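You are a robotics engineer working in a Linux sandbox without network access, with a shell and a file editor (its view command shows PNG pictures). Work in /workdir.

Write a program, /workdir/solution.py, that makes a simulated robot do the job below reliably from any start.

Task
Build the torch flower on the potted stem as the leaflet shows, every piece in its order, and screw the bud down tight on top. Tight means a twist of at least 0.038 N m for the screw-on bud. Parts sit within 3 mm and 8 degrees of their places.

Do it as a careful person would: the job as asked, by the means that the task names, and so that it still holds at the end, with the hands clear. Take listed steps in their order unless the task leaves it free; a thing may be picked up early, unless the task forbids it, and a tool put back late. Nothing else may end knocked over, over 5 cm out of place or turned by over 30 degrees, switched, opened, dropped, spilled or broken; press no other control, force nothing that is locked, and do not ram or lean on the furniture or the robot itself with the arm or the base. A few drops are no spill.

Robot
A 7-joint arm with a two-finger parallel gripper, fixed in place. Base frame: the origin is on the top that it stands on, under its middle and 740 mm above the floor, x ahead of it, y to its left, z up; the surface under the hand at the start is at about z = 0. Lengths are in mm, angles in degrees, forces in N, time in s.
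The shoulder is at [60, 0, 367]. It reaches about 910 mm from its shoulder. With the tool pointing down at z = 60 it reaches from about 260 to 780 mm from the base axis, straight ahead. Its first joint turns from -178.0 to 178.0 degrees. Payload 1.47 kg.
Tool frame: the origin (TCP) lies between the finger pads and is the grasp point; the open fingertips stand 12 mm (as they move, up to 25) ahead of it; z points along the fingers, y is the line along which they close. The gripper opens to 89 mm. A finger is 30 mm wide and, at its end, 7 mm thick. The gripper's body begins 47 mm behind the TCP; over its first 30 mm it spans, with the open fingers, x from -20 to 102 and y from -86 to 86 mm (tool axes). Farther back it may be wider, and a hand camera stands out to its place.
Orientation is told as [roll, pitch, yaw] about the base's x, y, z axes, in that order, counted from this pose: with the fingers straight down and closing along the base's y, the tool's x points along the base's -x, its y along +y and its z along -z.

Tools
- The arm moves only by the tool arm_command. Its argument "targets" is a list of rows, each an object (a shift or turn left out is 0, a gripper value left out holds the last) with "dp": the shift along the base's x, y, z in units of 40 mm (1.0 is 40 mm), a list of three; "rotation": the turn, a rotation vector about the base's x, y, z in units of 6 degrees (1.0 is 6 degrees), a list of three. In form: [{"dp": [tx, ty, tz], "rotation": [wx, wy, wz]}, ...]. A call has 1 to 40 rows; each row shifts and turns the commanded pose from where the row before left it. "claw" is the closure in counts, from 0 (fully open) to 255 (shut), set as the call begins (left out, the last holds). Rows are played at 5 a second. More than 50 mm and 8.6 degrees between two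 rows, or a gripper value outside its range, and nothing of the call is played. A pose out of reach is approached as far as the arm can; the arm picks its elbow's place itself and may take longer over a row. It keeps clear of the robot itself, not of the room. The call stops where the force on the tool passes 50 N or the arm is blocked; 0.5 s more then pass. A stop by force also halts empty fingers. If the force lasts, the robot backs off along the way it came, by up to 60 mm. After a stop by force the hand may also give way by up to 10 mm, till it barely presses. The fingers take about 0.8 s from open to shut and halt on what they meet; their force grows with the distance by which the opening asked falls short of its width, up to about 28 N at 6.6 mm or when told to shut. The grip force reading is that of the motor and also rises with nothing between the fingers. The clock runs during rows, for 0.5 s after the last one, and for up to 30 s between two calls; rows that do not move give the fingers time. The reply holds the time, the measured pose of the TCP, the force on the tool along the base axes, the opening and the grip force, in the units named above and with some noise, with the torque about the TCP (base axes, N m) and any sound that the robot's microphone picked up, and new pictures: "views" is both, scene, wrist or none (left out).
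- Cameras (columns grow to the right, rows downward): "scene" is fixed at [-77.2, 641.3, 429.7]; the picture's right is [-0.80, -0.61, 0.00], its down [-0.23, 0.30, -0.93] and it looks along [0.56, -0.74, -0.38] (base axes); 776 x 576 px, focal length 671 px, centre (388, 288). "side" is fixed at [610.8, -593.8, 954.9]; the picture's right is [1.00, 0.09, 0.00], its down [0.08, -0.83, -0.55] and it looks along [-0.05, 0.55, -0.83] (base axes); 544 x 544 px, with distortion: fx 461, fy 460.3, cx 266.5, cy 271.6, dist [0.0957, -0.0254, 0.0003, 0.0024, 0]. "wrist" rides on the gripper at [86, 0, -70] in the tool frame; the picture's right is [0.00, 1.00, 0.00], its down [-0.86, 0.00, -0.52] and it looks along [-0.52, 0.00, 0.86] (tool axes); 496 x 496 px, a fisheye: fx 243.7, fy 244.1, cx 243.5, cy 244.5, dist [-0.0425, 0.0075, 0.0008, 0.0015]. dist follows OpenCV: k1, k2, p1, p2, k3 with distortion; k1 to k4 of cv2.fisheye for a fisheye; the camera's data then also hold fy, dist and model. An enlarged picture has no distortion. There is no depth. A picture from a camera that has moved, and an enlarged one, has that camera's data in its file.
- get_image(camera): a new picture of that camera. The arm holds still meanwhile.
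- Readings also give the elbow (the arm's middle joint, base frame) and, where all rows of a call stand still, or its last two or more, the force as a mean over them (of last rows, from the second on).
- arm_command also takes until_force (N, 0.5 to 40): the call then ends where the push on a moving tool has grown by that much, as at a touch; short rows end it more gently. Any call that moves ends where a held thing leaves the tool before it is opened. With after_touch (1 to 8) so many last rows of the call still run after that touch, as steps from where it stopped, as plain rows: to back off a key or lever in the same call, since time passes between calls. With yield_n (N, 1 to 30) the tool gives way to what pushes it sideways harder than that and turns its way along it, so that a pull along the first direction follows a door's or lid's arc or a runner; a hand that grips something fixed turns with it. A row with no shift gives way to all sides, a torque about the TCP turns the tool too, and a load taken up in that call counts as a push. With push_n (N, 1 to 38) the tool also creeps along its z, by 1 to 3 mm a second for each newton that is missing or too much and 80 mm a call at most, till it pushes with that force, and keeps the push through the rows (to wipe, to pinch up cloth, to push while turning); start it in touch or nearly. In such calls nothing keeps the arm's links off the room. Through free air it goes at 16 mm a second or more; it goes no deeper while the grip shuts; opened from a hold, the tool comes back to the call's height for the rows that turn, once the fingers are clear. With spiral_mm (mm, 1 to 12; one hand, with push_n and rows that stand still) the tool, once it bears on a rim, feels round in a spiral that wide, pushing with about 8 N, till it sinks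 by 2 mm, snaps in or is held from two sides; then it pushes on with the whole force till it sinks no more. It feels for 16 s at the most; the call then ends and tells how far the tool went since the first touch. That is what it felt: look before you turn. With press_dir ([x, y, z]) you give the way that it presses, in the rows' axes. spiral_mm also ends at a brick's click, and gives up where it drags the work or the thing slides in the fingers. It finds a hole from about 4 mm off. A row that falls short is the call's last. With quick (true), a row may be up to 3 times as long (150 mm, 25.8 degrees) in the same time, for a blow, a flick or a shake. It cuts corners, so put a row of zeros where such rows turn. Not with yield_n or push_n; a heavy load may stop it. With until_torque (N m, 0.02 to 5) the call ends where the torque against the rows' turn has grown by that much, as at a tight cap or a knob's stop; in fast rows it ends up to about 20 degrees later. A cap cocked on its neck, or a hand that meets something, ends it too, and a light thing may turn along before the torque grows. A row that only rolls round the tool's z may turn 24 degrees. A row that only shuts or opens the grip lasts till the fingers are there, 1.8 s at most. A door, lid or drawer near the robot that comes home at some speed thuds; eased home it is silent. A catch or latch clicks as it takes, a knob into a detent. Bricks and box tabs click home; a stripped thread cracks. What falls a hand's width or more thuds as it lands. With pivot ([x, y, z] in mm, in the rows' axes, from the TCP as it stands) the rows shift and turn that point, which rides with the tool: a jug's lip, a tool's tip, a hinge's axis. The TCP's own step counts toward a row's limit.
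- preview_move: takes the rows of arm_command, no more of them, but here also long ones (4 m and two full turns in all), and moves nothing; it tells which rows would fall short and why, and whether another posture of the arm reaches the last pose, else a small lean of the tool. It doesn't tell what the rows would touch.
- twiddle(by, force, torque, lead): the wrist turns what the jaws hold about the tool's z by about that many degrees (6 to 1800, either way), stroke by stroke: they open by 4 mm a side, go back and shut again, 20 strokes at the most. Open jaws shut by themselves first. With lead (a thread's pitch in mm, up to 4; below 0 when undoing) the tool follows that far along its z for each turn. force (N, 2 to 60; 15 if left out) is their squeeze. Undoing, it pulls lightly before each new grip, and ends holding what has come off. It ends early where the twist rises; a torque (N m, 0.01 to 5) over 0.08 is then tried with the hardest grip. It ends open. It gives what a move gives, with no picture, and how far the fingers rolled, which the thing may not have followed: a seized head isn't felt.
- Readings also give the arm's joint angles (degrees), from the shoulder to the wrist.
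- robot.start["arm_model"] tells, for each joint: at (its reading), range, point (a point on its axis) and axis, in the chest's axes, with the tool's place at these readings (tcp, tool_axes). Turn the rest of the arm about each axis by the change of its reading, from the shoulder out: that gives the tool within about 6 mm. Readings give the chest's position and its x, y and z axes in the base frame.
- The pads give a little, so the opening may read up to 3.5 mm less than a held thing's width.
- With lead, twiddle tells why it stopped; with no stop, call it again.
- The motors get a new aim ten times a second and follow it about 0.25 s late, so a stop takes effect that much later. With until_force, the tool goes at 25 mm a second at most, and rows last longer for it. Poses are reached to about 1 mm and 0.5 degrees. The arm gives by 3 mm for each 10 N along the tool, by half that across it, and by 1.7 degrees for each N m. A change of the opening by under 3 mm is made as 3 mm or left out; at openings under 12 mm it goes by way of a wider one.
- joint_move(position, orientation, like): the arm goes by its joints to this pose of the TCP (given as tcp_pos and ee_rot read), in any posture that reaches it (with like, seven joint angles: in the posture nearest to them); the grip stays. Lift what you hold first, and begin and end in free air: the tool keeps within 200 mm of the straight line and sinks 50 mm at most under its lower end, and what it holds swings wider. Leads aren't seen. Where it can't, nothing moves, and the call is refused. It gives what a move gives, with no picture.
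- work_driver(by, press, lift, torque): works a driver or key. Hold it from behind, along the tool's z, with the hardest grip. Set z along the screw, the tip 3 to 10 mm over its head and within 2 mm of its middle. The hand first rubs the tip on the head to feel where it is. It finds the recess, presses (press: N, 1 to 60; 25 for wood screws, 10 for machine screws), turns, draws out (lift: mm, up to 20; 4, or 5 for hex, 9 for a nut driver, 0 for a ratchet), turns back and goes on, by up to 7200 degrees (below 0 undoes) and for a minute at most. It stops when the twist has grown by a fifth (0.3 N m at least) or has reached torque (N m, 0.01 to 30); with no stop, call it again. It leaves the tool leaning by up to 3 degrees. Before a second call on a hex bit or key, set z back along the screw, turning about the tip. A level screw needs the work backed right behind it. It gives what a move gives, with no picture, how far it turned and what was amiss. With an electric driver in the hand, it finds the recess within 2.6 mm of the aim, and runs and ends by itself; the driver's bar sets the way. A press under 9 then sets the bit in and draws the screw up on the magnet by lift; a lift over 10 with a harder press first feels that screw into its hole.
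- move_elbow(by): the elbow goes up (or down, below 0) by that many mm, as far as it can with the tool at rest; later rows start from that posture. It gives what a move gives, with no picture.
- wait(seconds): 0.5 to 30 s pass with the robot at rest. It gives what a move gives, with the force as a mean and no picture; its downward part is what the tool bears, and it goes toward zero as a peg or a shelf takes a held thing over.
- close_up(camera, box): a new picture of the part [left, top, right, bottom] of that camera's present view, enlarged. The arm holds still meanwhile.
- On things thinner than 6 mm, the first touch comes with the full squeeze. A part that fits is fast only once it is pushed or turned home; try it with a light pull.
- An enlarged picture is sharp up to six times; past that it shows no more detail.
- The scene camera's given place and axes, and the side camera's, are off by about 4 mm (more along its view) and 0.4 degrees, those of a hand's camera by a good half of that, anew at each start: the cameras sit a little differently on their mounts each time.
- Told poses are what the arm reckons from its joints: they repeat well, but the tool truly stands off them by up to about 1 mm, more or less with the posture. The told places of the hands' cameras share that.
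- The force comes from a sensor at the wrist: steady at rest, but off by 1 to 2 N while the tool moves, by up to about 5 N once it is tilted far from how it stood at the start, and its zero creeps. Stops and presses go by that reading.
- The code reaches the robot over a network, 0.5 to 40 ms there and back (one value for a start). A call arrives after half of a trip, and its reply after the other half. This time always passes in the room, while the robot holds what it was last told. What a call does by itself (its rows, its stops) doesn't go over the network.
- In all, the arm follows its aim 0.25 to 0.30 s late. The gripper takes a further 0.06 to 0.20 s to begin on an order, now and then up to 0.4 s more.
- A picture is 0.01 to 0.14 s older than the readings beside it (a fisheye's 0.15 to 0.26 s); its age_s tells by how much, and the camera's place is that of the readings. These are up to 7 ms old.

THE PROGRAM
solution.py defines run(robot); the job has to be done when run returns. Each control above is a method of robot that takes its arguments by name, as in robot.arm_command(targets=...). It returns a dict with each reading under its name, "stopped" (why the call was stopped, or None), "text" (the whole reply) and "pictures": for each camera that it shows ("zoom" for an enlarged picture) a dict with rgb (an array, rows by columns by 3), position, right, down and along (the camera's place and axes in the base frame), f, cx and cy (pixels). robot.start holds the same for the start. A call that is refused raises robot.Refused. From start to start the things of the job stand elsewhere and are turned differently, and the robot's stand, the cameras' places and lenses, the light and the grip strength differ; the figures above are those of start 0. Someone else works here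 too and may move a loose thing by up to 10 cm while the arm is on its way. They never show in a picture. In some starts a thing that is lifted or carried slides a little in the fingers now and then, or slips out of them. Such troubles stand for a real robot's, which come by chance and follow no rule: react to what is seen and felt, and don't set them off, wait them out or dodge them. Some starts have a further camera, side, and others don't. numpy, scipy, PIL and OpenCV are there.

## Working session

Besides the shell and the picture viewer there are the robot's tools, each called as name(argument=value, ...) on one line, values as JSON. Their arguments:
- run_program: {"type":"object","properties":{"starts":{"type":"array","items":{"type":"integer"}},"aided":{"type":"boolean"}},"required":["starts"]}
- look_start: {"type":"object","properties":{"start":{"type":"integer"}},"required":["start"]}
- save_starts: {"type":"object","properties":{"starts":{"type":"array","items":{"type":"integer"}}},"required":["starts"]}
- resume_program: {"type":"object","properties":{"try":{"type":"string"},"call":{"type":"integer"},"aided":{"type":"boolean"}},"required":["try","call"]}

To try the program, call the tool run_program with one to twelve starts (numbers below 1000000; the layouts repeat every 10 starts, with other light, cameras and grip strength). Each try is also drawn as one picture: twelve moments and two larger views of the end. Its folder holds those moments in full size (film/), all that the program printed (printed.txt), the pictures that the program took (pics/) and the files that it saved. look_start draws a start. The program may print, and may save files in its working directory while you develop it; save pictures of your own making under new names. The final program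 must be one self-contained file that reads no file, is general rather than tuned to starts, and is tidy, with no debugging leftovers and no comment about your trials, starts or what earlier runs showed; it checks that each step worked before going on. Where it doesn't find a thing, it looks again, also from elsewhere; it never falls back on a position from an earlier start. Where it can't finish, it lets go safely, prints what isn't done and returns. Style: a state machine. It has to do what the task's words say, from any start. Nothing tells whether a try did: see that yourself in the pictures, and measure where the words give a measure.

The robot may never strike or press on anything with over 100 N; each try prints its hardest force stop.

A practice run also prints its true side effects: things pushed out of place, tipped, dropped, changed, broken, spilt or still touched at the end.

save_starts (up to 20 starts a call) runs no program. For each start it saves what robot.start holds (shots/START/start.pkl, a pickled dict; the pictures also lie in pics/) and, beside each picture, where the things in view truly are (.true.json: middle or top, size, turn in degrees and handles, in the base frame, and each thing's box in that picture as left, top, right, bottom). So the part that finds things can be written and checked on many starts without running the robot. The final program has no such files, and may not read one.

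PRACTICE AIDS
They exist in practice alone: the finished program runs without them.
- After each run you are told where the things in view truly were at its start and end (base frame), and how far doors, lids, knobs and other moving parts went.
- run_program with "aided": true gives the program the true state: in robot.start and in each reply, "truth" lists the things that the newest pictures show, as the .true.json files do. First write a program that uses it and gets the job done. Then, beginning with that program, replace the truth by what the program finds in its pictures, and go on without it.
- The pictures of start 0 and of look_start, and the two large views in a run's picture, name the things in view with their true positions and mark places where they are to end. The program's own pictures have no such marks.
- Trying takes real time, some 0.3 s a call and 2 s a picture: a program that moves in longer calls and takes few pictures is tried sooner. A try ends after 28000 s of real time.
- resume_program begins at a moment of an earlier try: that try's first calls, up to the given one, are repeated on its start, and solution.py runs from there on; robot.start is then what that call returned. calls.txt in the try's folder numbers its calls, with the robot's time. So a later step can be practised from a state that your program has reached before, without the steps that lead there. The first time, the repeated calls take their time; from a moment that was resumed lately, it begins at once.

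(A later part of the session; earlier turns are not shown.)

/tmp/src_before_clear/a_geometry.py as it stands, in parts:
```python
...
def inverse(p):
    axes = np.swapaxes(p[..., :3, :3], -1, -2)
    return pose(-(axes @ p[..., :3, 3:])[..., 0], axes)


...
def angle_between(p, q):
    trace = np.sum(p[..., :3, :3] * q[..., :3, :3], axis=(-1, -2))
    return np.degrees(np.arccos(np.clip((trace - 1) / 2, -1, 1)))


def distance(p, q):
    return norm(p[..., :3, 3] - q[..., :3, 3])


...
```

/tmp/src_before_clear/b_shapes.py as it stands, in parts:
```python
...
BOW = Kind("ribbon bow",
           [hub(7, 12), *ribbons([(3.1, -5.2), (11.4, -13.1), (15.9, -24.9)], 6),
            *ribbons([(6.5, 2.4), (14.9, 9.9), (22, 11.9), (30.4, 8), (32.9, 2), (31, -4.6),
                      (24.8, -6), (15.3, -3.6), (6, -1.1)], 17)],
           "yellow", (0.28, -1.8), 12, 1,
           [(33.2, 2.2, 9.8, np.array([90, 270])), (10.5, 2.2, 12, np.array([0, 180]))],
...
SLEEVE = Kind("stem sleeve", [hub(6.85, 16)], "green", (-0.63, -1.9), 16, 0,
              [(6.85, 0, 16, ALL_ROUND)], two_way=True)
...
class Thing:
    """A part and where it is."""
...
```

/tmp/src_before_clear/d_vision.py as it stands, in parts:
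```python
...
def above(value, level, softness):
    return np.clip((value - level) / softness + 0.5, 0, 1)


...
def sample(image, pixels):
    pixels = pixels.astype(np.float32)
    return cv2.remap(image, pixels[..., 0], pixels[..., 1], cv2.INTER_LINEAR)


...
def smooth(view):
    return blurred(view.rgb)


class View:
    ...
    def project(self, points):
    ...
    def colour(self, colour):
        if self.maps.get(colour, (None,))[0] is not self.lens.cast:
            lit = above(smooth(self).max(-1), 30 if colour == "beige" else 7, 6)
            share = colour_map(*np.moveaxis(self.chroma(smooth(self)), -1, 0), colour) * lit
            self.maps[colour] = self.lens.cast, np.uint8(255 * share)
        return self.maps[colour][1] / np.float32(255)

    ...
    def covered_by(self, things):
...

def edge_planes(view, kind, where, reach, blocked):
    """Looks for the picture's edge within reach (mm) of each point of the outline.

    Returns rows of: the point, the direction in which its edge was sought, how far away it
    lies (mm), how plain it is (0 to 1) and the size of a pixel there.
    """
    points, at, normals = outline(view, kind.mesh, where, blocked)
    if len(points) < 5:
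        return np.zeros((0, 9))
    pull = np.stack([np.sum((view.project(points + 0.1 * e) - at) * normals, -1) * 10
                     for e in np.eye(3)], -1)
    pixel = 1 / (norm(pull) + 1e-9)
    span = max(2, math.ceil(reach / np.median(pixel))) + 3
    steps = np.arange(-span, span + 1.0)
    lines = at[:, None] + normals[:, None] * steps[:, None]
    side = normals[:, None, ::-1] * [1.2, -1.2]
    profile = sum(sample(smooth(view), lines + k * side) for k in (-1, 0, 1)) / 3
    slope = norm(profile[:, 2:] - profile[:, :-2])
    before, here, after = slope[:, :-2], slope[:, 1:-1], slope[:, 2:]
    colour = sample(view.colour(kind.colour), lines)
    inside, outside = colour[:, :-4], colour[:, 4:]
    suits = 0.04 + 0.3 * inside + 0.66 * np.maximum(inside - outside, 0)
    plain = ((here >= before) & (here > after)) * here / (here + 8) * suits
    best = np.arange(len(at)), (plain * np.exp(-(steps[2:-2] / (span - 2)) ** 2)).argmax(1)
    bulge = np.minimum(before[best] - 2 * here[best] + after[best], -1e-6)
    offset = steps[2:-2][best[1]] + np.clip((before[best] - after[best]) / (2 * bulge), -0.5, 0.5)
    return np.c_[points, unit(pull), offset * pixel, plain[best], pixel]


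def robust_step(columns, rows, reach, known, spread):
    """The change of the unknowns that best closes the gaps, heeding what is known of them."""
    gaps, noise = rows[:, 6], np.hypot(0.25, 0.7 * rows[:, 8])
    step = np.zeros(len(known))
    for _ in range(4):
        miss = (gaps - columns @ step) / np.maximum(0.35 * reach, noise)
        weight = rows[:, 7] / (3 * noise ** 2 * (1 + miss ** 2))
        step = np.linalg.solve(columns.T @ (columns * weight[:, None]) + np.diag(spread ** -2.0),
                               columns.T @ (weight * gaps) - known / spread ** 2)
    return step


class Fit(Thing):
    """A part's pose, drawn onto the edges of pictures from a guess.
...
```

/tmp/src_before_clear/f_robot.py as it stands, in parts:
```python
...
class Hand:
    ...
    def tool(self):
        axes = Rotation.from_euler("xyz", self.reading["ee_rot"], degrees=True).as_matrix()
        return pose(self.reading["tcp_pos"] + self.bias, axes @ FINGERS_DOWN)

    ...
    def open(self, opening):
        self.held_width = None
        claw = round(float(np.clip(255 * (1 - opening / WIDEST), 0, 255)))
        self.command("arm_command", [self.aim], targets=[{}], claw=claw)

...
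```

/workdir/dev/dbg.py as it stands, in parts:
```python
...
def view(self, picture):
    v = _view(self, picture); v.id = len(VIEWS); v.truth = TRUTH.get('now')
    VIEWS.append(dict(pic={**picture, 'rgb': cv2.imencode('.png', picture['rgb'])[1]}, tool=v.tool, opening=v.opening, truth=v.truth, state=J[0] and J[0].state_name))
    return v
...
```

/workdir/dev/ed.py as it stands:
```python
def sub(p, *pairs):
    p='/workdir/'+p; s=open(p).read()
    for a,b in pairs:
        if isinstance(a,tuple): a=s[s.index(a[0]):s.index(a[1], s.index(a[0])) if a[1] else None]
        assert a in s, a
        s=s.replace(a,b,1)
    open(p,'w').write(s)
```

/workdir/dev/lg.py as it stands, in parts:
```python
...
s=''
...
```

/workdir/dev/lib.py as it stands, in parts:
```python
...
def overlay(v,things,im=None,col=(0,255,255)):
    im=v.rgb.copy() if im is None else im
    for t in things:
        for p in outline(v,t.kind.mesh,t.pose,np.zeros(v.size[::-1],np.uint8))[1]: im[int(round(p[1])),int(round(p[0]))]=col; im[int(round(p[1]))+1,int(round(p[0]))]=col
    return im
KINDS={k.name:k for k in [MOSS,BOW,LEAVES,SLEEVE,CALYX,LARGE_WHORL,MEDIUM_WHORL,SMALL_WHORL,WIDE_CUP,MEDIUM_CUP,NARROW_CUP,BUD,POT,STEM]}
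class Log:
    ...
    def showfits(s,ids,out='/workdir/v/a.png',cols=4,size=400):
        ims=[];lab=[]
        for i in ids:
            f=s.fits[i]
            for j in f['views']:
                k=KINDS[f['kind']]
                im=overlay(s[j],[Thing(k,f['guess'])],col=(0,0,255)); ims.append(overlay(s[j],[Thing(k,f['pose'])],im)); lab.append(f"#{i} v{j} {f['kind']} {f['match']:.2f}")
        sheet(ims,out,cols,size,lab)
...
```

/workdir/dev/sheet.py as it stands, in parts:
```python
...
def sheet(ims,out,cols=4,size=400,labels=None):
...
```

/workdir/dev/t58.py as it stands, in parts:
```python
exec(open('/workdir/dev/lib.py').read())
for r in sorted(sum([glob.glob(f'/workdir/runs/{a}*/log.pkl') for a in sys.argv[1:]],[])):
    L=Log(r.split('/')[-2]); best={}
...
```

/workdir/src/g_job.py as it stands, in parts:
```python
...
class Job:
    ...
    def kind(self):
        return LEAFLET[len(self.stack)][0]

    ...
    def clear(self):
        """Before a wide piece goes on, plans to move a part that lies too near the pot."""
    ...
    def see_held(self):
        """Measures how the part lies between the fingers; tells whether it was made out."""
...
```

```bash
cd /workdir && ls -d runs/*/log.pkl | sed 's/runs\///; s/\/log.pkl//' | tr '\n' ' '; du -sh runs; cat src/f_robot.py
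```

```text
003_start2 004_start9 005_start9 006_start9 007_start1 008_start2 008_start6 009_start20 009_start21 009_start22 009_start23 009_start24 009_start25 009_start26 009_start27 009_start28 009_start29 010_start33 010_start37 011_start33 012_start33 013_start23 014_start23 015_start23 015_start37 016_start43 016_start45 017_start43 018_start43 019_start43 020_start43 021_start43 022_start43 023_start43 024_start43 025_start43 026_start40 026_start42 026_start47 027_start40 028_start61 028_start63 028_start64 029_start65 029_start66 029_start67 030_start60 030_start68 030_start69 031_start76 031_start77 031_start78 033_start86 033_start87 033_start89 034_start80 034_start81 034_start82 034_start83 035_start84 035_start85 035_start88 035_start91 036_start91 037_start84 037_start87 038_start92 038_start95 039_start92 039_start95 040_start84 040_start87 041_start84 041_start87 042_start100 042_start101 042_start102 042_start103 043_start104 043_start105 043_start106 043_start107 044_start108 044_start109 044_start110 044_start111 045_start108 046_start113 046_start114 12G	runs


# ---------------------------------------------------------------------------------------------
# Moving and looking.
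# ---------------------------------------------------------------------------------------------

class Slipped(Exception):
    """What the hand held is no longer in it."""


class Blocked(Exception):
    """The tool did not get to where it was sent."""


class Hand:
    """The robot's controls, in terms of poses of the tool."""

    def __init__(self, robot):
        self.robot, self.reading, self.arm = robot, robot.start, Arm(robot.start)
        self.lens, self.bias, self.held_width = Lens(), np.zeros(3), None
        self.fisheye = self.view(robot.start["pictures"]["wrist"])
        self.aim, self.level, self.came_from = self.tool, CARRY_LEVEL, self.joints

    @property
    def tool(self):
        axes = Rotation.from_euler("xyz", self.reading["ee_rot"], degrees=True).as_matrix()
        return pose(self.reading["tcp_pos"] + self.bias, axes @ FINGERS_DOWN)

    @property
    def joints(self):
        return np.radians(self.reading["joint angles"])

    @property
    def opening(self):
        return self.reading["grip_width"]

    @property
    def twist(self):
        return self.reading["torque"][2]

    @property
    def wrist(self):
        return self.reading["joint angles"][6]

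    @property
    def back(self):
        """The heading of the hand's back, while its fingers point down."""
        return back_of(self.tool)

    def command(self, control, course, **arguments):
        """Runs a control that should lead along a course of poses; tells whether it did."""
        reply = getattr(self.robot, control)(**arguments)
        self.came_from = self.joints
        self.reading = {**self.reading, **reply}
        tool = self.tool
        if reply["stopped"]:
            course = np.concatenate([between(p, q, np.linspace(0, 1, 30))
                                     for p, q in zip([self.aim, *course], course)])
            course = [course[(distance(course, tool) + angle_between(course, tool)).argmin()]]
        near = distance(course[-1], tool) < 6 and angle_between(course[-1], tool) < 3
        self.aim = course[-1] if near else tool
        gone = "left" in str(reply["stopped"])
        if self.held_width and (gone or self.opening < 0.5 * self.held_width):
            self.held_width, self.aim = None, tool
            raise Slipped
        return near and not reply["stopped"]

    def follow(self, legs, rest=0, **arguments):
        """Goes straight through legs of (pose, mm per row); tells whether it got to the end."""
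        rows, aims = [], [self.aim]
        for target, step in legs:
            shift = target[:3, 3] - aims[-1][:3, 3]
            spin = np.degrees(rotation_vector(target[:3, :3] @ aims[-1][:3, :3].T))
            count = max(1, math.ceil(max(norm(shift) / step, norm(spin) / 7)))
            row = {"dp": (shift / count / 40).tolist(), "rotation": (spin / count / 6).tolist()}
            rows += [row] * count
            aims += list(between(aims[-1], target, np.arange(1, count + 1) / count))
        rows, aims = rows + [{}] * rest, aims[1:] + aims[-1:] * rest
        return all(self.command("arm_command", aims[i:i + 40], targets=rows[i:i + 40], **arguments)
                   for i in range(0, len(rows), 40))

    def move(self, *targets, step=35, rest=0):
        if not self.follow([(target, step) for target in targets], rest):
            raise Blocked

    def feel(self, legs, force=4.0):
        """Follows legs till something pushes back; tells whether something did."""
        return not self.follow(legs, until_force=force)

    def retreat(self):
        """Goes back a part of the way that the last move came."""
        course = self.arm.forward(np.linspace(self.joints, self.came_from, 9)[1:4])[0]
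        self.follow([(tool, 15) for tool in course])

    def pause(self):
        self.command("wait", [self.aim], seconds=0.5)

    def steady_twist(self):
        twists = [self.twist]
        for _ in range(3):
            self.pause()
            twists.append(self.twist)
        return np.mean(twists)

    def open(self, opening):
        self.held_width = None
        claw = round(float(np.clip(255 * (1 - opening / WIDEST), 0, 255)))
        self.command("arm_command", [self.aim], targets=[{}], claw=claw)

    def let_go(self, opening):
        self.open(opening)
        self.follow([(backed_off(self.aim), 12)])

    def grip(self, width, gently=False):
        """Closes the fingers; tells whether they hold something about that wide."""
        asked = width - 6.5 if gently else 0
        self.open(asked)
        if max(width - 8, asked + 1.2) < self.opening < width + 3:
            self.held_width = self.opening
        return self.held_width is not None

    def roll(self, degrees, step, torque=None):
        """Turns about the tool's z, down the thread if it holds; tells whether it got round."""
        count = math.ceil(abs(degrees) / step)
        turns = degrees * np.arange(1, count + 1) / count
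        lead = THREAD_PITCH / 360 * bool(self.held_width)
        row = {"dp": [0, 0, -lead * turns[0] / 40], "rotation": [0, 0, -turns[0] / 6]}
        return self.command("arm_command", raised(self.aim @ turn(UP, turns), -lead * turns),
                            targets=[row] * count, **({"until_torque": torque} if torque else {}))

    def overhead(self, tool, like, points, room):
        """A pose and posture with these points over the plant, as far as reach and shelf allow."""
        high = aloft(tool, points, self.level)
        highs = shifted(high, np.outer((0, -15, -30, -50, -75), outward(high)))
        joints, reached = self.arm.solve(highs, like)
        i = (reached * np.minimum(joints[:, 3], LEAST_BEND)).argmax()
        high = raised(highs[i], min(room.headroom(self.arm.links(joints[i])), 0))
        return high, *self.arm.solve(high, joints[i])

    def rise(self, room, points=None):
        """Lifts the hand, or these points of it and of what it holds, over the plant."""
        points = hand_skin(self.opening) if points is None else points
        high = self.overhead(self.aim, self.joints, points, room)[0]
        if distance(high, self.aim) > 3:
            self.move(high)

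    def travel(self, target, like, room, load=np.zeros((0, 3))):
        """Goes up, across over the plant and down to a pose, with the arm's posture near like."""
        points = np.concatenate([hand_skin(self.opening)[::2], load])
        self.rise(room, points)
        high, last, reached = self.overhead(target, like, points, room)
        if not reached:
            raise Blocked
        for joints in self.stages(self.joints, last, points, room, 3):
            self.swing(joints)
        self.move(high, target, rest=1)

    def stages(self, first, last, points, room, depth):
        """Postures on the way from first to last, so close that the tool keeps to a free course."""
        path = np.linspace(first, last, 15)
        tools = self.arm.forward(path)[0]
        places = tools[:, :3, 3]
        plain = (norm(places - np.linspace(places[0], places[-1], 15)).max() < 120
                 and places[:, 2].min() > places[[0, -1], 2].min() - 15
                 and places[:, 2].max() < places[[0, -1], 2].max() + 25
                 and room.gap(carry(tools[2:-2], points), room.wide).min() > 8
                 and room.clears_arm(self.arm, path[2:-2]).all())
        if plain or not depth:
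            return [last]
        radius = np.clip(norm((places[[0, -1]] - BASE)[:, :2]).mean(), 390, 470)
        halfway = BASE + radius * outward(tools[7]) + places[[0, -1], 2].mean() * UP
        joints = self.arm.bent_to(path[7], halfway)
        high = self.overhead(self.arm.forward(joints)[0], joints, points, room)[0]
        joints = self.arm.bent_to(joints, high[:3, 3])
        return (self.stages(first, joints, points, room, depth - 1)
                + self.stages(joints, last, points, room, depth - 1))

    def swing(self, joints):
        """Goes to a posture by the joints, or else along the course that these would take."""
        target = self.arm.forward(joints)[0]
        axes = target[:3, :3] @ FINGERS_DOWN
        yaw = math.degrees(math.atan2(axes[1, 0], axes[0, 0]))
        rest = turn(UP, -yaw)[:3, :3] @ axes
        roll_pitch = np.degrees(np.arctan2(-rest[[1, 2], [2, 0]], rest[[1, 0], [1, 0]]))
        try:
            there = self.command("joint_move", [target], like=np.degrees(joints).tolist(),
                                 position=(target[:3, 3] - self.bias).tolist(),
                                 orientation=roll_pitch.tolist() + [yaw])
        except self.robot.Refused:
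            count = 2 + int(np.abs(joints - self.joints).max() / 0.1)
            course = self.arm.forward(np.linspace(self.joints, joints, count)[1:])[0]
            there = self.follow([(tool, 45) for tool in course])
        if not there:
            raise Blocked

    def view(self, picture):
        axes = squared_up([picture[key] for key in ("right", "down", "along")])
        tool = pose(picture["position"], axes) @ inverse(CAMERA)
        self.bias = tool[:3, 3] - self.reading["tcp_pos"]
        return View(picture, tool, self.opening, self.lens)

    def look(self):
        reply = self.robot.get_image(camera="wrist")
        self.reading = {**self.reading, **reply}
        return self.view(reply["pictures"]["wrist"])

    def look_at(self, point, radius):
        """An enlarged picture of the ball of that radius about a point."""
        wide = self.fisheye
        wide.tool = self.tool
        angle = math.asin(min(radius / norm(point - wide.eye), 0.9))
        half = np.clip(1.1 * wide.focal[0] * angle, 21, 150)
        middle = np.clip(wide.project(point), half + 1, wide.size - half - 1)
        corner = np.round(middle - half).astype(int)
        box = np.r_[corner, corner + int(2 * half)].tolist()
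        reply = self.robot.close_up(camera="wrist", box=box)
        self.reading = {**self.reading, **reply}
        return self.view(reply["pictures"]["zoom"])
```

```bash
cd /workdir && cp -r src /tmp/src_before_dark && cat > dev/t61.py <<'E'
import sys
exec(open('/workdir/dev/lib.py').read())
import inspect as _i
old_edges=edge_planes
src=open('/workdir/src/d_vision.py').read()
a=src.index('def edge_planes'); b=src.index('def robust_step')
code=src[a:b].replace("colour = sample(view.colour(kind.colour), lines)","colour = np.maximum(sample(view.colour(kind.colour), lines), 0.6 * above(-profile.max(-1), -7, 6))")
exec(code); new_edges=edge_planes
class H: pass
def held(L,f):
    v=L[f['views'][0]]; j=Job.__new__(Job); j.hand=H(); j.hand.opening=v.opening; j.hand.tool=v.tool; j.hand.look_at=lambda *a:v
    j.stack=[None]*f['n']; j.held=inverse(v.tool)@f['guess']; ok=j.see_held(); return j.held,v
_f=Fit.__init__; BEST=[0]
def fit(s,*a,**k):
    _f(s,*a,**k); BEST.append((s.match,s.pose))
Fit.__init__=fit
only=sys.argv[1].split(',')
for d in sorted(sum([glob.glob(f'/workdir/runs/{a}*/log.pkl') for a in sys.argv[2:]],[])):
    name=d.split('/')[-2]; L=Log(name); seen=set()
    for i,f in enumerate(L.fits):
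        if f['state']!='carry' or f['kind']=='stem' or f['views'][0] in seen: continue
        seen.add(f['views'][0])
        if only!=['all'] and str(f['n']) not in only: continue
        out=[]
        for e in (old_edges,new_edges):
            edge_planes=e; BEST.clear(); h,v=held(L,f); m=next(m for m,p in BEST if np.allclose(p,v.tool@h))
            out.append((m,h))
        (m0,h0),(m1,h1)=out; k=KINDS[f['kind']]
        dd=distance(h0,h1); aa=angle_between(h0,h1)
        if dd>0.6 or aa>2 or m1<0.7:
            print(name,i,f['kind'],f'old {m0:.2f} new {m1:.2f} diff {dd:.1f}mm {aa:.1f}deg from guess {angle_between(v.tool@h0,f["guess"]):.0f}/{angle_between(v.tool@h1,f["guess"]):.0f}',flush=True)
        L.c.clear()
    print(name,len(seen),end='; ',flush=True)
E
time python dev/t61.py 3,5 028 029 030 031 033 034 035 038 039 040 041 042 043 044 046
```

```text
Traceback (most recent call last):
  File "/workdir/dev/t61.py", line 26, in <module>
    edge_planes=e; BEST.clear(); h,v=held(L,f); m=next(m for m,p in BEST if np.allclose(p,v.tool@h))
                                                  ~~~~^^^^^^^^^^^^^^^^^^^^^^^^^^^^^^^^^^^^^^^^^^^^^^
StopIteration

real	0m1.659s
user	0m1.742s
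sys	0m0.158s
```

```bash
cd /workdir && sed -i 's/m=next(m for m,p in BEST if np.allclose(p,v.tool@h))/m=min(BEST,key=lambda b:np.abs(b[1]-v.tool@h).sum())[0]/' dev/t61.py && time python dev/t61.py 3,5 028 029 030 031 033 034 035 038 039 040 041 042 043 044 046
```

```text
028_start61 14; 028_start63 14; 028_start64 14; 029_start65 14; 029_start66 13; 029_start67 5; 030_start60 14; 030_start68 0; 030_start69 15; 031_start76 14; 031_start77 19; 031_start78 14; 033_start86 14; 033_start87 14; 033_start89 14; 034_start80 14; 034_start81 14; 034_start82 14; 034_start83 14; 035_start84 14; 035_start85 15; 035_start88 14; 035_start91 14; 038_start92 0; 038_start95 0; 039_start92 0; 039_start95 0; 040_start84 8; 040_start87 12; 041_start84 17; 041_start87 17; 042_start100 14; 042_start101 14; 042_start102 14; 042_start103 14; 043_start104 14; 043_start105 183 stem sleeve old 0.54 new 0.56 diff 0.0mm 0.8deg from guess 4/4
043_start105 14; 043_start106 14; 043_start107 14; 044_start108 14; 044_start109 14; 044_start110 14; 044_start111 14; 046_start113 301 stem sleeve old 0.86 new 0.83 diff 3.6mm 15.3deg from guess 15/0
046_start113 7; 046_start114 14; 
real	0m15.987s
user	0m12.606s
sys	0m2.800s
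```

```bash
cd /workdir && time python dev/t61.py all 030 031 033 034 035 040 041 042 043 044 046 | tr ';' '\n' | grep old; cat > /tmp/a.py <<'E'
exec(open('/workdir/dev/lib.py').read())
L=Log('043_start105')
L.showfits([183],cols=3,size=440)
E
python /tmp/a.py
```

```text
 031_start76 191 ribbon bow old 0.66 new 0.65 diff 0.0mm 0.2deg from guess 2/2
 033_start86 165 ribbon bow old 0.69 new 0.67 diff 0.0mm 0.2deg from guess 8/8
 033_start89 177 narrow petal cup old 0.59 new 0.59 diff 0.5mm 0.9deg from guess 3/3
 034_start80 152 ribbon bow old 0.66 new 0.66 diff 0.0mm 0.2deg from guess 1/1
 034_start81 173 ribbon bow old 0.58 new 0.58 diff 0.0mm 0.2deg from guess 1/1
 034_start82 130 ribbon bow old 0.61 new 0.61 diff 0.1mm 0.4deg from guess 13/14
 035_start84 166 ribbon bow old 0.52 new 0.51 diff 0.1mm 0.2deg from guess 8/8
 035_start85 120 ribbon bow old 0.68 new 0.69 diff 0.0mm 0.2deg from guess 1/1
 035_start88 156 ribbon bow old 0.54 new 0.55 diff 0.0mm 0.2deg from guess 7/7
 035_start91 188 ribbon bow old 0.65 new 0.65 diff 0.0mm 0.2deg from guess 10/10
 040_start84 156 ribbon bow old 0.53 new 0.53 diff 0.0mm 0.3deg from guess 8/8
 041_start84 141 ribbon bow old 0.53 new 0.53 diff 0.1mm 0.3deg from guess 7/7
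 042_start100 198 ribbon bow old 0.62 new 0.62 diff 0.0mm 0.2deg from guess 1/1
 043_start104 112 ribbon bow old 0.60 new 0.60 diff 0.0mm 0.2deg from guess 7/7
 043_start105 141 ribbon bow old 0.56 new 0.55 diff 0.1mm 0.2deg from guess 1/1
043_start105 183 stem sleeve old 0.54 new 0.56 diff 0.0mm 0.8deg from guess 4/4
 043_start106 153 ribbon bow old 0.54 new 0.54 diff 0.0mm 0.2deg from guess 1/1
 044_start108 119 ribbon bow old 0.64 new 0.62 diff 0.0mm 0.2deg from guess 9/9
 044_start111 159 ribbon bow old 0.60 new 0.60 diff 0.0mm 0.2deg from guess 13/13
 046_start113 301 stem sleeve old 0.86 new 0.83 diff 3.6mm 15.3deg from guess 15/0
 046_start114 142 ribbon bow old 0.63 new 0.63 diff 0.0mm 0.2deg from guess 4/4
real	0m59.219s
user	0m58.475s
sys	0m0.551s
```

View /workdir/v/a.png

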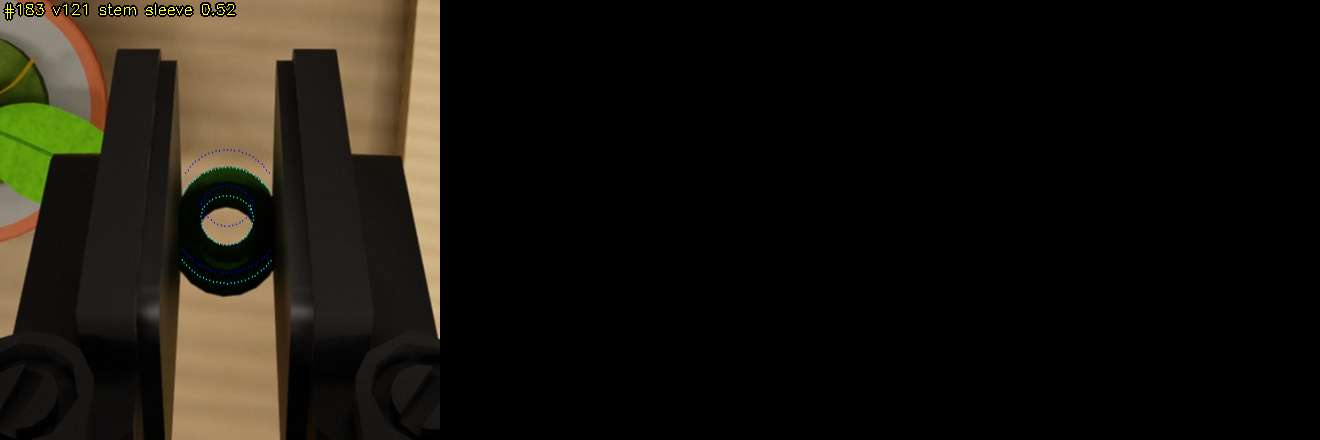

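```bash
cd /workdir && cat > /tmp/b.py <<'E'
exec(open('/workdir/dev/lib.py').read())
L=Log('043_start105'); v=L[121]; s=smooth(v); k=v.size[0]/440
for y in range(165,305,10): print(y, s[int(y*k),int(226*k)], v.colour('green')[int(y*k),int(226*k)].round(2), s[int(y*k),int(130*k)])
for i in range(183,200):
    f=L.fits[i]
    if f['views']==[121]: print(i,round(f['match'],2),round(angle_between(f['pose'],L.fits[183]['guess']),1),(inverse(v.tool)@f['pose'])[:3,3])
E
python /tmp/b.py;  python dev/lg.py 043_start105 "CHOOSE 5" "CHOOSE 6" | cut -c1-170 | head -20
```

```text
165 [160.57 135.48  96.2 ] 0.0 [29.07 25.44 22.89]
175 [19.07 41.68  4.11] 1.0 [29.42 26.9  23.41]
185 [2.9  7.31 1.33] 0.55 [29.81 26.61 23.39]
195 [3.18 7.82 1.78] 0.64 [29.82 26.04 22.47]
205 [5.74 6.36 1.03] 0.39 [29.76 26.15 23.92]
215 [168.62 137.74  98.94] 0.0 [30.36 27.46 24.53]
225 [164.34 134.37  95.16] 0.0 [29.52 27.3  24.27]
235 [172.33 140.12  99.56] 0.0 [29.82 27.19 24.81]
245 [71.32 59.32 36.54] 0.0 [31.16 28.04 25.33]
255 [0.31 4.8  0.13] 0.13 [31.97 28.77 26.53]
265 [ 7.61 24.14  2.38] 1.0 [30.67 28.25 25.61]
275 [2.45 6.39 1.87] 0.4 [30.64 28.03 25.49]
285 [2.08 4.73 0.86] 0.12 [31.74 28.08 26.16]
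295 [15.98 12.    6.  ] 0.0 [31.89 29.37 26.68]
183 0.52 4.4 [-17.98  -0.04  28.57]
184 0.54 5.1 [-18.3   -0.04  28.76]
185 0.55 6.3 [-21.23  -0.04  31.44]
186 0.2 4.0 [-16.63  -0.1   42.11]
187 0.27 12.3 [-14.02   0.02  33.01]
188 0.41 14.3 [-15.68  -0.09  37.87]
189 0.2 13.7 [-12.77  -0.05  46.73]
190 0.53 4.8 [-17.32  -0.04  27.84]
191 0.52 6.6 [-21.27  -0.07  31.41]
192 0.24 14.1 [-17.22  -0.41  38.95]
193 0.3 30.5 [-11.44  -0.03  34.87]
194 0.29 29.4 [-7.39 -0.06 45.25]
195 0.25 30.3 [-10.07  -0.02  48.58]
196 0.51 28.7 [-19.17  -0.12  21.11]
197 0.54 6.0 [-19.38  -0.05  29.63]
198 0.33 31.3 [-20.71   0.03  30.64]

CHOOSE 5 stem sleeve
  plan cost 12.4 lean 10 wtilt 10 contact 3.8 drop 61 brush 0.0 width 13.7 pick [285.4,322.4,29.4] |REACH
  fit#206 stem sleeve 1.00 moved [-0.5,-0.4,-0.1] 0.5deg |PICK |CARRY
  fit#207 stem sleeve 1.00 moved [-0.2,-0.4,0.2] 1.5deg
  fit#208 stem 0.94 moved [-0.1,-0.2,-0.1] 0.0deg |THREAD
     off [-0.5,-0.1,0.3] 0.2deg base [-0.5,-0.0,262.2] aimbase [-0.0,-0.0] tilt 0.2
     off [-0.6,0.2,0.1] 0.2deg base [-0.1,0.4,242.0] aimbase [0.5,0.0] tilt 0.2
   c350 415s arm_c {14,uf3.5} [428.3,275.1,254.2] F [0.6,-0.2,-0.2] T 0.0 w 12.7 ! row 13: force
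     off [-0.3,0.3,-0.0] 0.1deg base [0.1,0.4,225.5] aimbase [0.5,0.0] tilt 0.1
     off [-0.1,0.4,0.5] 0.2deg base [0.4,0.6,228.5] aimbase [0.5,0.0] tilt 0.2
     off [0.2,1.0,0.3] 0.2deg base [0.4,0.6,228.3] aimbase [0.1,-0.5] tilt 0.2
     off [-0.5,0.4,0.3] 0.1deg base [-0.4,-0.1,220.2] aimbase [0.1,-0.5] tilt 0.1
     off [-0.6,0.3,0.1] 0.2deg base [-0.4,-0.1,168.0] aimbase [0.1,-0.5] tilt 0.2 |RELEASE |INSPECT
  fit#209 stem sleeve 0.83 moved [0.3,0.6,-0.3] 5.2deg
```

```bash
cd /workdir && python - <<'E'
exec(open('/workdir/dev/ed.py').read())
sub('src/d_vision.py',("""    colour = sample(view.colour(kind.colour), lines)
    inside,""","""    too_dark_to_tell = 1 - above(profile.max(-1), 7, 6)
    colour = np.maximum(sample(view.colour(kind.colour), lines), 0.6 * too_dark_to_tell)
    inside,"""))
E
cat > /tmp/b.py <<'E'
exec(open('/workdir/dev/lib.py').read())
L=Log('043_start105'); v=L[121]; f=L.fits[183]
ims=[]
g=f['guess']
for k in range(3):
    fit=Fit(SLEEVE,g,[v],3,f['spread'],frame=f['frame']); print(fit.match,angle_between(fit.pose,f['guess'])); g=fit.pose
    ims.append(overlay(v,[fit]))
rows=edge_planes(v,SLEEVE,g,2.3,v.covered_by(()))
print(np.c_[v.project(rows[:,:3]),rows[:,6:8]][::6])
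sheet(ims,'/workdir/v/a.png',3,440,['a','b','c'])
E
python /tmp/b.py
```

```text
0.5713417921812298 3.697499201896659
0.5565312348561494 4.126217325927828
0.5522554946767393 4.1327176117193964
[[295.72 205.13  -0.05   0.91]
 [282.46 194.96  -0.01   0.94]
 [258.97 188.14   0.07   0.93]
 [235.   192.34   0.03   0.94]
 [226.22 312.04  -1.9    0.39]
 [249.62 319.16  -1.68   0.45]
 [273.91 316.89   1.27   0.35]
 [295.18 304.79  -2.15   0.15]
 [300.38 209.42  -0.13   0.94]
 [214.92 303.77  -2.08   0.26]
 [275.64 227.64  -1.98   0.33]
 [252.7  220.86  -1.78   0.43]
 [231.43 231.93  -2.33   0.21]
 [253.31 275.1   -0.04   0.41]
 [275.76 266.94  -0.08   0.95]
 [284.9  244.72  -0.74   0.05]
 [226.39 246.07  -0.49   0.05]
 [236.44 267.8   -0.07   0.95]]
```

View /workdir/v/a.png

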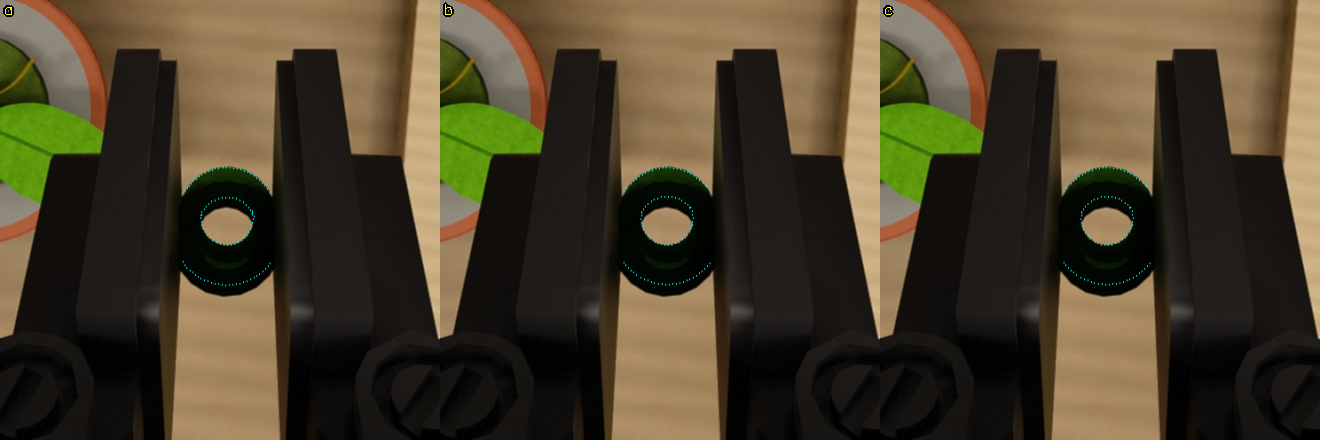

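```bash
cd /workdir && python - <<'E'
exec(open('/workdir/dev/ed.py').read())
sub('src/d_vision.py',("""1 - above(profile.max(-1), 7, 6)""","""1 - above(cv2.erode(profile.max(-1), np.ones((1, 5))), 8, 6)"""))
s=open('dev/t61.py').read()
s=s.replace("old_edges=edge_planes","new_edges=edge_planes").replace("/workdir/src/d_vision.py","/tmp/src_before_dark/d_vision.py")
a=s.index("code=src[a:b]"); b=s.index("class H")
s=s[:a]+"exec(src[a:b]); old_edges=edge_planes\n"+s[b:]
s=s.replace("or m1<0.7","or (m1<0.7 and k is not BOW) or abs(m1-m0)>0.08")
open('dev/t61.py','w').write(s)
E
python /tmp/b.py | head -3;  time python dev/t61.py all 028 029 030 031 033 034 035 040 041 042 043 044 046 | tr ';' '\n' | grep old
```

```text
0.5447208268166173 10.949082167246862
0.6773740836235893 18.66781008979726
0.6876914267125259 19.260070626303193
028_start61 184 stem sleeve old 0.68 new 1.00 diff 0.1mm 0.2deg from guess 1/1
028_start61 208 stem sleeve old 0.76 new 1.00 diff 0.1mm 0.4deg from guess 1/0
 029_start65 154 stem sleeve old 0.76 new 1.00 diff 0.0mm 0.2deg from guess 1/1
029_start65 205 calyx old 0.88 new 1.00 diff 0.0mm 0.2deg from guess 0/0
 029_start66 178 stem sleeve old 0.88 new 1.00 diff 0.0mm 0.2deg from guess 0/0
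 029_start67 173 stem sleeve old 0.74 new 1.00 diff 0.0mm 0.3deg from guess 1/1
 030_start69 202 stem sleeve old 0.92 new 1.00 diff 0.0mm 0.3deg from guess 0/0
 031_start76 292 stem sleeve old 0.91 new 1.00 diff 0.0mm 0.2deg from guess 0/0
 031_start77 178 leaf pair old 0.87 new 0.99 diff 0.1mm 0.4deg from guess 1/1
031_start77 183 stem sleeve old 0.82 new 0.98 diff 0.0mm 0.2deg from guess 1/1
031_start77 203 leaf pair old 0.88 new 0.98 diff 0.1mm 0.5deg from guess 1/1
 031_start78 297 stem sleeve old 0.82 new 1.00 diff 0.0mm 0.2deg from guess 1/1
031_start78 316 calyx old 0.73 new 0.82 diff 0.2mm 0.8deg from guess 27/27
 033_start86 197 stem sleeve old 0.85 new 1.00 diff 0.0mm 0.2deg from guess 1/1
 033_start87 192 stem sleeve old 0.76 new 0.99 diff 0.0mm 0.2deg from guess 1/1
033_start87 260 leaf pair old 0.79 new 0.98 diff 0.2mm 0.3deg from guess 1/2
033_start87 293 calyx old 0.78 new 1.00 diff 0.1mm 0.4deg from guess 1/1
 033_start89 140 stem sleeve old 0.91 new 1.00 diff 0.1mm 0.3deg from guess 11/11
033_start89 177 narrow petal cup old 0.59 new 0.58 diff 0.6mm 1.0deg from guess 3/2
 034_start81 192 leaf pair old 0.83 new 0.91 diff 0.3mm 1.4deg from guess 6/5
034_start81 211 stem sleeve old 0.68 new 1.00 diff 0.1mm 0.3deg from guess 1/1
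 035_start85 143 stem sleeve old 0.78 new 1.00 diff 0.0mm 0.2deg from guess 1/1
 035_start91 244 stem sleeve old 0.63 new 1.00 diff 0.1mm 0.2deg from guess 1/1
 040_start87 184 stem sleeve old 0.75 new 0.97 diff 0.1mm 0.2deg from guess 1/1
040_start87 223 leaf pair old 0.83 new 0.94 diff 0.1mm 0.3deg from guess 1/1
040_start87 256 calyx old 0.77 new 0.99 diff 0.1mm 0.4deg from guess 1/1
 041_start84 164 stem sleeve old 0.77 new 1.00 diff 0.0mm 0.4deg from guess 1/1
 042_start101 173 stem sleeve old 0.72 new 1.00 diff 0.0mm 0.2deg from guess 1/1
 043_start105 183 stem sleeve old 0.54 new 1.00 diff 1.4mm 5.1deg from guess 4/1
 043_start107 178 stem sleeve old 0.83 new 1.00 diff 0.0mm 0.2deg from guess 1/1
043_start107 198 leaf pair old 0.82 new 0.93 diff 0.1mm 0.2deg from guess 2/2
043_start107 231 calyx old 0.84 new 1.00 diff 0.1mm 0.3deg from guess 1/1
 044_start108 234 stem sleeve old 0.76 new 1.00 diff 0.0mm 0.4deg from guess 1/1
 044_start109 199 narrow petal cup old 0.71 new 0.68 diff 0.3mm 0.6deg from guess 1/2
 044_start111 219 stem sleeve old 0.63 new 1.00 diff 0.0mm 0.3deg from guess 1/1
 046_start113 301 stem sleeve old 0.86 new 1.00 diff 3.8mm 16.3deg from guess 15/1
 046_start114 247 stem sleeve old 0.91 new 1.00 diff 0.0mm 0.3deg from guess 1/1
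real	1m8.052s
user	1m5.889s
sys	0m1.730s
```

```bash
cd /workdir && cat > dev/t62.py <<'E'
import sys
exec(open('/workdir/dev/lib.py').read())
new_edges=edge_planes
src=open('/tmp/src_before_dark/d_vision.py').read()
exec(src[src.index('def edge_planes'):src.index('def robust_step')]); old_edges=edge_planes
for d in sorted(sum([glob.glob(f'/workdir/runs/{a}*/log.pkl') for a in sys.argv[1:]],[])):
    name=d.split('/')[-2]; L=Log(name); n=0
    for i,f in enumerate(L.fits):
        if f['state'] in('carry','thread') or f['kind'] not in KINDS or f['kind']=='stem' or f['match']<0.35: continue
        k=KINDS[f['kind']]; out=[]
        for e in (old_edges,new_edges):
            edge_planes=e
            out.append(Fit(k,f['guess'],[L[j] for j in f['views']],f['reach'],f['spread'],[Thing(KINDS[a],b) for a,b in f['others']],f['frame']))
        a,b=out; n+=1
        if abs(a.match-b.match)>0.1 or (max(a.match,b.match)>0.55 and (distance(a.pose,b.pose)>0.8 or angle_between(a.pose,b.pose)>3)):
            print(name,i,f['state'],f['kind'],f'{a.match:.2f} {b.match:.2f} {distance(a.pose,b.pose):.1f}mm {angle_between(a.pose,b.pose):.1f}',flush=True)
        if len(L.c)>40: L.c.clear()
    print(name,n,'fits')
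E
(python dev/t62.py 042_start101 043_start105 046_start113 > /tmp/o1 &  python dev/t62.py 044_start111 035_start91 033_start87 > /tmp/o2; wait); cat /tmp/o1 /tmp/o2
```

```text
042_start101 28 survey small whorl 0.66 0.73 1.3mm 0.1
042_start101 137 survey stem sleeve 0.54 0.55 0.2mm 3.5
042_start101 139 survey stem sleeve 0.76 0.69 0.8mm 9.5
042_start101 141 survey stem sleeve 0.57 0.53 1.9mm 19.2
042_start101 174 fits
043_start105 12 survey leaf pair 0.78 0.53 0.9mm 7.5
043_start105 35 survey ribbon bow 0.60 0.62 1.2mm 0.6
043_start105 37 survey ribbon bow 0.59 0.64 1.5mm 1.7
043_start105 38 survey ribbon bow 0.62 0.61 0.8mm 0.6
043_start105 39 survey ribbon bow 0.61 0.58 0.7mm 3.3
043_start105 74 survey moss disc 0.77 0.78 0.0mm 4.4
043_start105 93 survey narrow petal cup 0.61 0.67 5.5mm 14.6
043_start105 129 survey stem sleeve 0.86 0.87 0.0mm 4.0
043_start105 130 survey stem sleeve 0.85 0.76 0.4mm 5.2
043_start105 166 fits
046_start113 37 survey ribbon bow 0.55 0.55 3.3mm 6.8
046_start113 154 reach moss disc 0.76 0.98 0.0mm 0.0
046_start113 142 fits
033_start87 65 survey ribbon bow 0.61 0.61 0.6mm 4.7
033_start87 71 survey ribbon bow 0.57 0.50 1.3mm 5.1
033_start87 72 survey ribbon bow 0.61 0.63 2.8mm 4.9
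033_start87 75 survey ribbon bow 0.55 0.60 3.3mm 9.4
033_start87 144 survey narrow petal cup 0.59 0.55 1.1mm 2.8
033_start87 172 survey stem sleeve 0.56 0.61 0.1mm 4.4
033_start87 314 adjust calyx 0.53 0.56 1.4mm 4.1
033_start87 330 adjust calyx 0.53 0.64 0.2mm 1.9
033_start87 336 adjust calyx 0.55 0.58 0.2mm 5.9
033_start87 245 fits
035_start91 28 survey small whorl 0.65 0.64 0.8mm 0.1
035_start91 157 survey stem sleeve 0.75 0.70 0.6mm 10.6
035_start91 160 survey stem sleeve 0.54 0.55 0.7mm 6.4
035_start91 161 survey stem sleeve 0.59 0.69 0.5mm 3.5
035_start91 162 survey stem sleeve 0.63 0.70 0.3mm 4.4
035_start91 231 fits
044_start111 253 adjust calyx 0.46 0.57 0.3mm 0.9
044_start111 255 adjust calyx 0.50 0.39 0.6mm 4.3
044_start111 263 adjust calyx 0.63 0.73 0.4mm 0.2
044_start111 268 adjust calyx 0.62 0.57 0.9mm 1.6
044_start111 196 fits
```

```bash
cd /workdir && sed -n 400,500p src/d_vision.py; head -30 dev/t57.py; sed -n 90,140p dev/dbg.py | cut -c1-220
```

```text
        shapes = (shapes + cv2.erode(grown, np.ones((3, 3)))) / 2
        corners, which = np.unique(spots[likely] - side // 2, axis=0, return_inverse=True)
        windows = np.lib.stride_tricks.sliding_window_view(evidence, (side, side))
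        windows = windows[corners[:, 0], corners[:, 1]].reshape(len(corners), -1)
        score = shapes.reshape(len(turns), -1) @ (windows + 0.25 * np.abs(windows)).T
        score -= 0.6 * (grown - shapes).reshape(len(turns), -1) @ np.maximum(windows, 0).T
        scores = scores + score[:, which.ravel()]
    bottoms = np.float32((turns[:, 2, :3] @ points.T).min(1) + turns[:, 2, 3])
    lowest = bottoms[:, None] + np.float32(places[likely, 2])
    scores[(lowest < -5 - cell) | (lowest > BOARD_TOP + 10 + cell)] = -np.inf
    poses = pose(places[likely[scores.argmax(1)]]) @ turns
    scores, chosen = scores.max(1), []
    order = np.argsort(-scores)[:np.isfinite(scores).sum()]
    standing = order[tilt(turns[order]) < 1]
    good = order[scores[order] > max(0, 0.7 * scores.max())][:300]
    for candidates, most in ((standing, 2), (good, 7)):
        for i in candidates:
            if len(chosen) < most and all(misfit(kind, poses[i], p)[1] > 22 for p in chosen):
                chosen.append(poses[i])
    return chosen


def spins(kind):
    """The turns about the bore that leave a part looking the same."""
    count = kind.folds or 36
    return turn(UP, np.arange(count) * 360 / count)


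def flips(kind):
    over = pose(kind.middle) @ turn(EY, 180) @ pose(-kind.middle)
    return np.array([np.eye(4), over][:1 + kind.two_way])


def misfit(kind, p, q):
    """How far (mm, degrees) two poses of a part are from looking the same."""
    moves = inverse(p) @ q @ (spins(kind)[:, None] @ flips(kind)).reshape(-1, 4, 4)
    angles = angle_between(moves, np.eye(4)) if kind.folds else tilt(moves)
    return norm(carry(moves[0], kind.middle[None])[0] - kind.middle), angles.min()


def stands_out(thing, views, others):
    """Tells whether a part is in sight and, unlike a cloth's, its colour ends at its outline."""
    shown = beyond = total = 0
    for view in views:
        free = view.unhidden() * (1 - view.covered_by(others))
        mask = view.silhouette(thing.kind.mesh, thing.pose)[0]
        around = cv2.dilate(mask, disc(3 + 3 / view.pixel_size(thing.middle)))
        ring = (around - cv2.dilate(mask, disc(1))) * free
        shown += sample(free, view.project(thing.points[None, ::5])).mean()
        beyond, total = beyond + np.sum(ring * view.colour(thing.kind.colour)), total + ring.sum()
    return shown > 1.3 and beyond < 0.35 * total


def closest(views, point):
    """The views that show a point, the sharpest first."""
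    showing = [view for view in views if view.shows(point)]
    return sorted(showing, key=lambda view: view.pixel_size(point))


def find_stem(top, pot, views):
    """The fit of the stem's top where the pot was, or a very good one close by, or None."""
    best = near = Fit(top, pot, views, 1.6, upright_fit(1, 0.5))
    if near.match < 0.78:
        for guess in shifted(pot, lattice(np.arange(-9, 10, 3), np.arange(-9, 10, 3), [0])):
            if all(view.shows(guess[:3, 3] + STEM_TOP * UP) for view in views):
                best = max(best, Fit(top, guess, views, 2.5, upright_fit(2, 0.5)), key=match_of)
    best = best if best.match > near.match + 0.05 else near
    return best if best.match > (0.55 if distance(best.pose, pot) < 3 else 0.8) else None


def find_part(kind, views, others, around=None, enough=0.6):
    """The best fit of a part among the coloured patches that other things don't explain."""
    patches = [(norm(patch[0] - view.eye), view, *patch) for view in views
               for patch in blobs(view, kind.colour, others)]
    tried, best = [], None
    for _, view, middle, radius, area, chroma in sorted(patches, key=lambda patch: patch[0]):
        own_area = area * np.mean(norm(chroma - kind.tint) < 0.25 + 0.15 * norm(kind.tint))
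        if own_area < 0.1 * kind.extent ** 2 or not 0.4 * kind.extent < radius < 220:
            continue
        if around is not None and norm(middle[:2] - around[:2]) > 160 + radius:
            continue
        if any(norm(middle - place) < 0.5 * size + 12 for place, size in tried):
            continue
        spaced = []
        for candidate in [view] + closest(views, middle):
            if all(norm(candidate.eye - taken.eye) > 25 for taken in spaced):
                spaced.append(candidate)
        if len(spaced) < 2:
            continue
        tried.append((middle, radius))
        roam = max(radius - 0.6 * kind.extent, 0) + 22
        for guess in guesses(kind, spaced[:3], middle, roam, others):
            stands = tilt(guess) < 1
            fit = Fit(kind, guess, spaced[:4], 1.5 + 0.8 * kind.cell,
                      (0.5, 0.5, 15, 10, 10, 10) if stands else (15, 15, 15, 10, 10, 10), others)
            resting = -5 < fit.points[:, 2].min() < BOARD_TOP + 14
            merit = fit.match + 0.05 * (tilt(fit.pose) < 3)
            if resting and merit > enough and stands_out(fit, spaced[:4], others):
                best, enough = fit, merit
            if enough > 0.95:
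                return best
exec(open('/workdir/dev/lib.py').read())
L=Log(sys.argv[1]); n=int(sys.argv[2]); kind=LEAFLET[n][0]
I=[(i,f) for i,f in enumerate(L.fits) if f['state']=='inspect']
best={}
for i,f in I:
    k=tuple(f['views'])
    if k not in best or f['match']>best[k][1]['match']: best[k]=(i,f)
own=[b for b in best.values() if b[1]['n']==n][-1][1]; p=own['pose']; ims=[]; lab=[]
for k,(i,f) in best.items():
    if n<=f['n']<=n+int(sys.argv[3]):
        above_=[Thing(KINDS[g['kind']],g['pose']) for m in range(n+1,f['n']) for _,g in [[b for b in best.values() if b[1]['n']==m][-1]]]+[Thing(KINDS[f['kind']],f['pose'])]*(f['n']>n)
        V=[L[j] for j in k]; r=Fit(kind,p,V,4,(3,3,12,0.8,0.8,3),above_)
        print(i,f['n'],f['kind'],f"{heading(f['pose']):.1f}",'| refit',f'{r.match:.2f} yaw {heading(r.pose):.1f} tilt {tilt(r.pose):.1f}')
        ims+=[overlay(v,[r]) for v in V]; lab+=[f"{i} {f['kind']}"]*2
sheet(ims[:6],'/workdir/v/a.png',3,400,lab[:6])
        elif name in ('choose', 'adjust') and self.plan and r not in (State.SEARCH, State.CLEAR) and self.plan.to_stem:
            p = self.plan; i = np.argmin(np.abs(p.jaws.poses - inverse(p.thing.pose) @ p.pick).sum((1, 2)))
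            say(f'  plan cost {p.cost:.1f} lean {p.jaws.leans[i]} wtilt {180 - tilt(p.pick):.0f} contact {p.jaws.contact[i]:.1f} drop {max(0, STEM_TOP - self.level - p.jaws.stem_room[i]):.0f} brush {p.jaws.brushes[i]:.1f
        if name in ('stroke', 'tighten', 'regrip'):
            T = {u['name']: u for u in TRUTH.get('now', [])}; b, p = T.get('screw-on bud'), T.get('weighted stem pot')
            say(f'  turned {self.turned:.0f} zero {self.unloaded:.3f} z {self.on_stem.pose[2, 3]:.1f}', *(['pot', f1(p['centre'][:2]), p['yaw'], 'rel', (b['yaw'] - p['yaw']) % 360] if b and p and name == 'regrip' else []
        if name == 'survey': say('  lens', f1(self.hand.lens.seat[:3, 3]), self.hand.lens.cast.round(2).tolist(), 'pot', self.pot is not None and f1(self.pot[:2, 3]))
        return r
    setattr(Job, name, outer)
for s in State:
    if s.name != 'END': wrap_state(s.name.lower())
Job.state_name = 'start'
def run(robot):
    global T0
    T0 = time.time(); first = State.SURVEY
    if 'RESUME' in globals():
        spy = Spy(robot); spy.n = RESUME[0]; job = J[0] = thaw(base64.b64decode(RESUME[2]), spy); first = State[RESUME[1].upper()]
        for k, v in globals().get('DEFAULTS', {}).items(): job.__dict__.setdefault(k, v)
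    else: job = J[0] = Job(Spy(robot))
    try:
        first = globals().get('prepare', lambda job: None)(job) or first
        job.run(first)
    except Exception:
        traceback.print_exc(); say(traceback.format_exc())
    usual = ['choose', 'reach', 'pick', 'carry', 'thread', 'release', 'inspect']
    print('; '.join(f"{n}:" + q for n in range(15) for q in [' '.join(s for k, s in SEQ if k == n).replace('choose clear choose', 'choose').replace('choose reach pick carry thread release inspect', '+').replace('regrip s
    say('RSS', resource.getrusage(0).ru_maxrss // 1024, 'cpu', round(time.process_time()), 'real', round(time.time() - T0))
    say('STACK', [(t.kind.name, round(float(wrap(heading(t.pose) - job.facing - y, 360 / t.kind.folds)), 1)) for t, (_, y) in zip(job.stack, LEAFLET) if t.kind.folds])
    pickle.dump(SNAPS, open('snaps.pkl', 'wb'))
    pickle.dump(dict(views=VIEWS, fits=FITS, seat=job.hand.lens.seat, cast=job.hand.lens.cast, pot=job.pot, facing=job.facing, fixed=cv2.imencode('.png', job.fixed.astype(np.uint16))[1],
                     loose=[(t.kind.name, t.pose) for t in job.loose], stack=[(t.kind.name, t.pose) for t in job.stack], arm={k: robot.start.get(k) for k in ('arm_model', 'chest position')}), open('log.pkl', 'wb'))
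```

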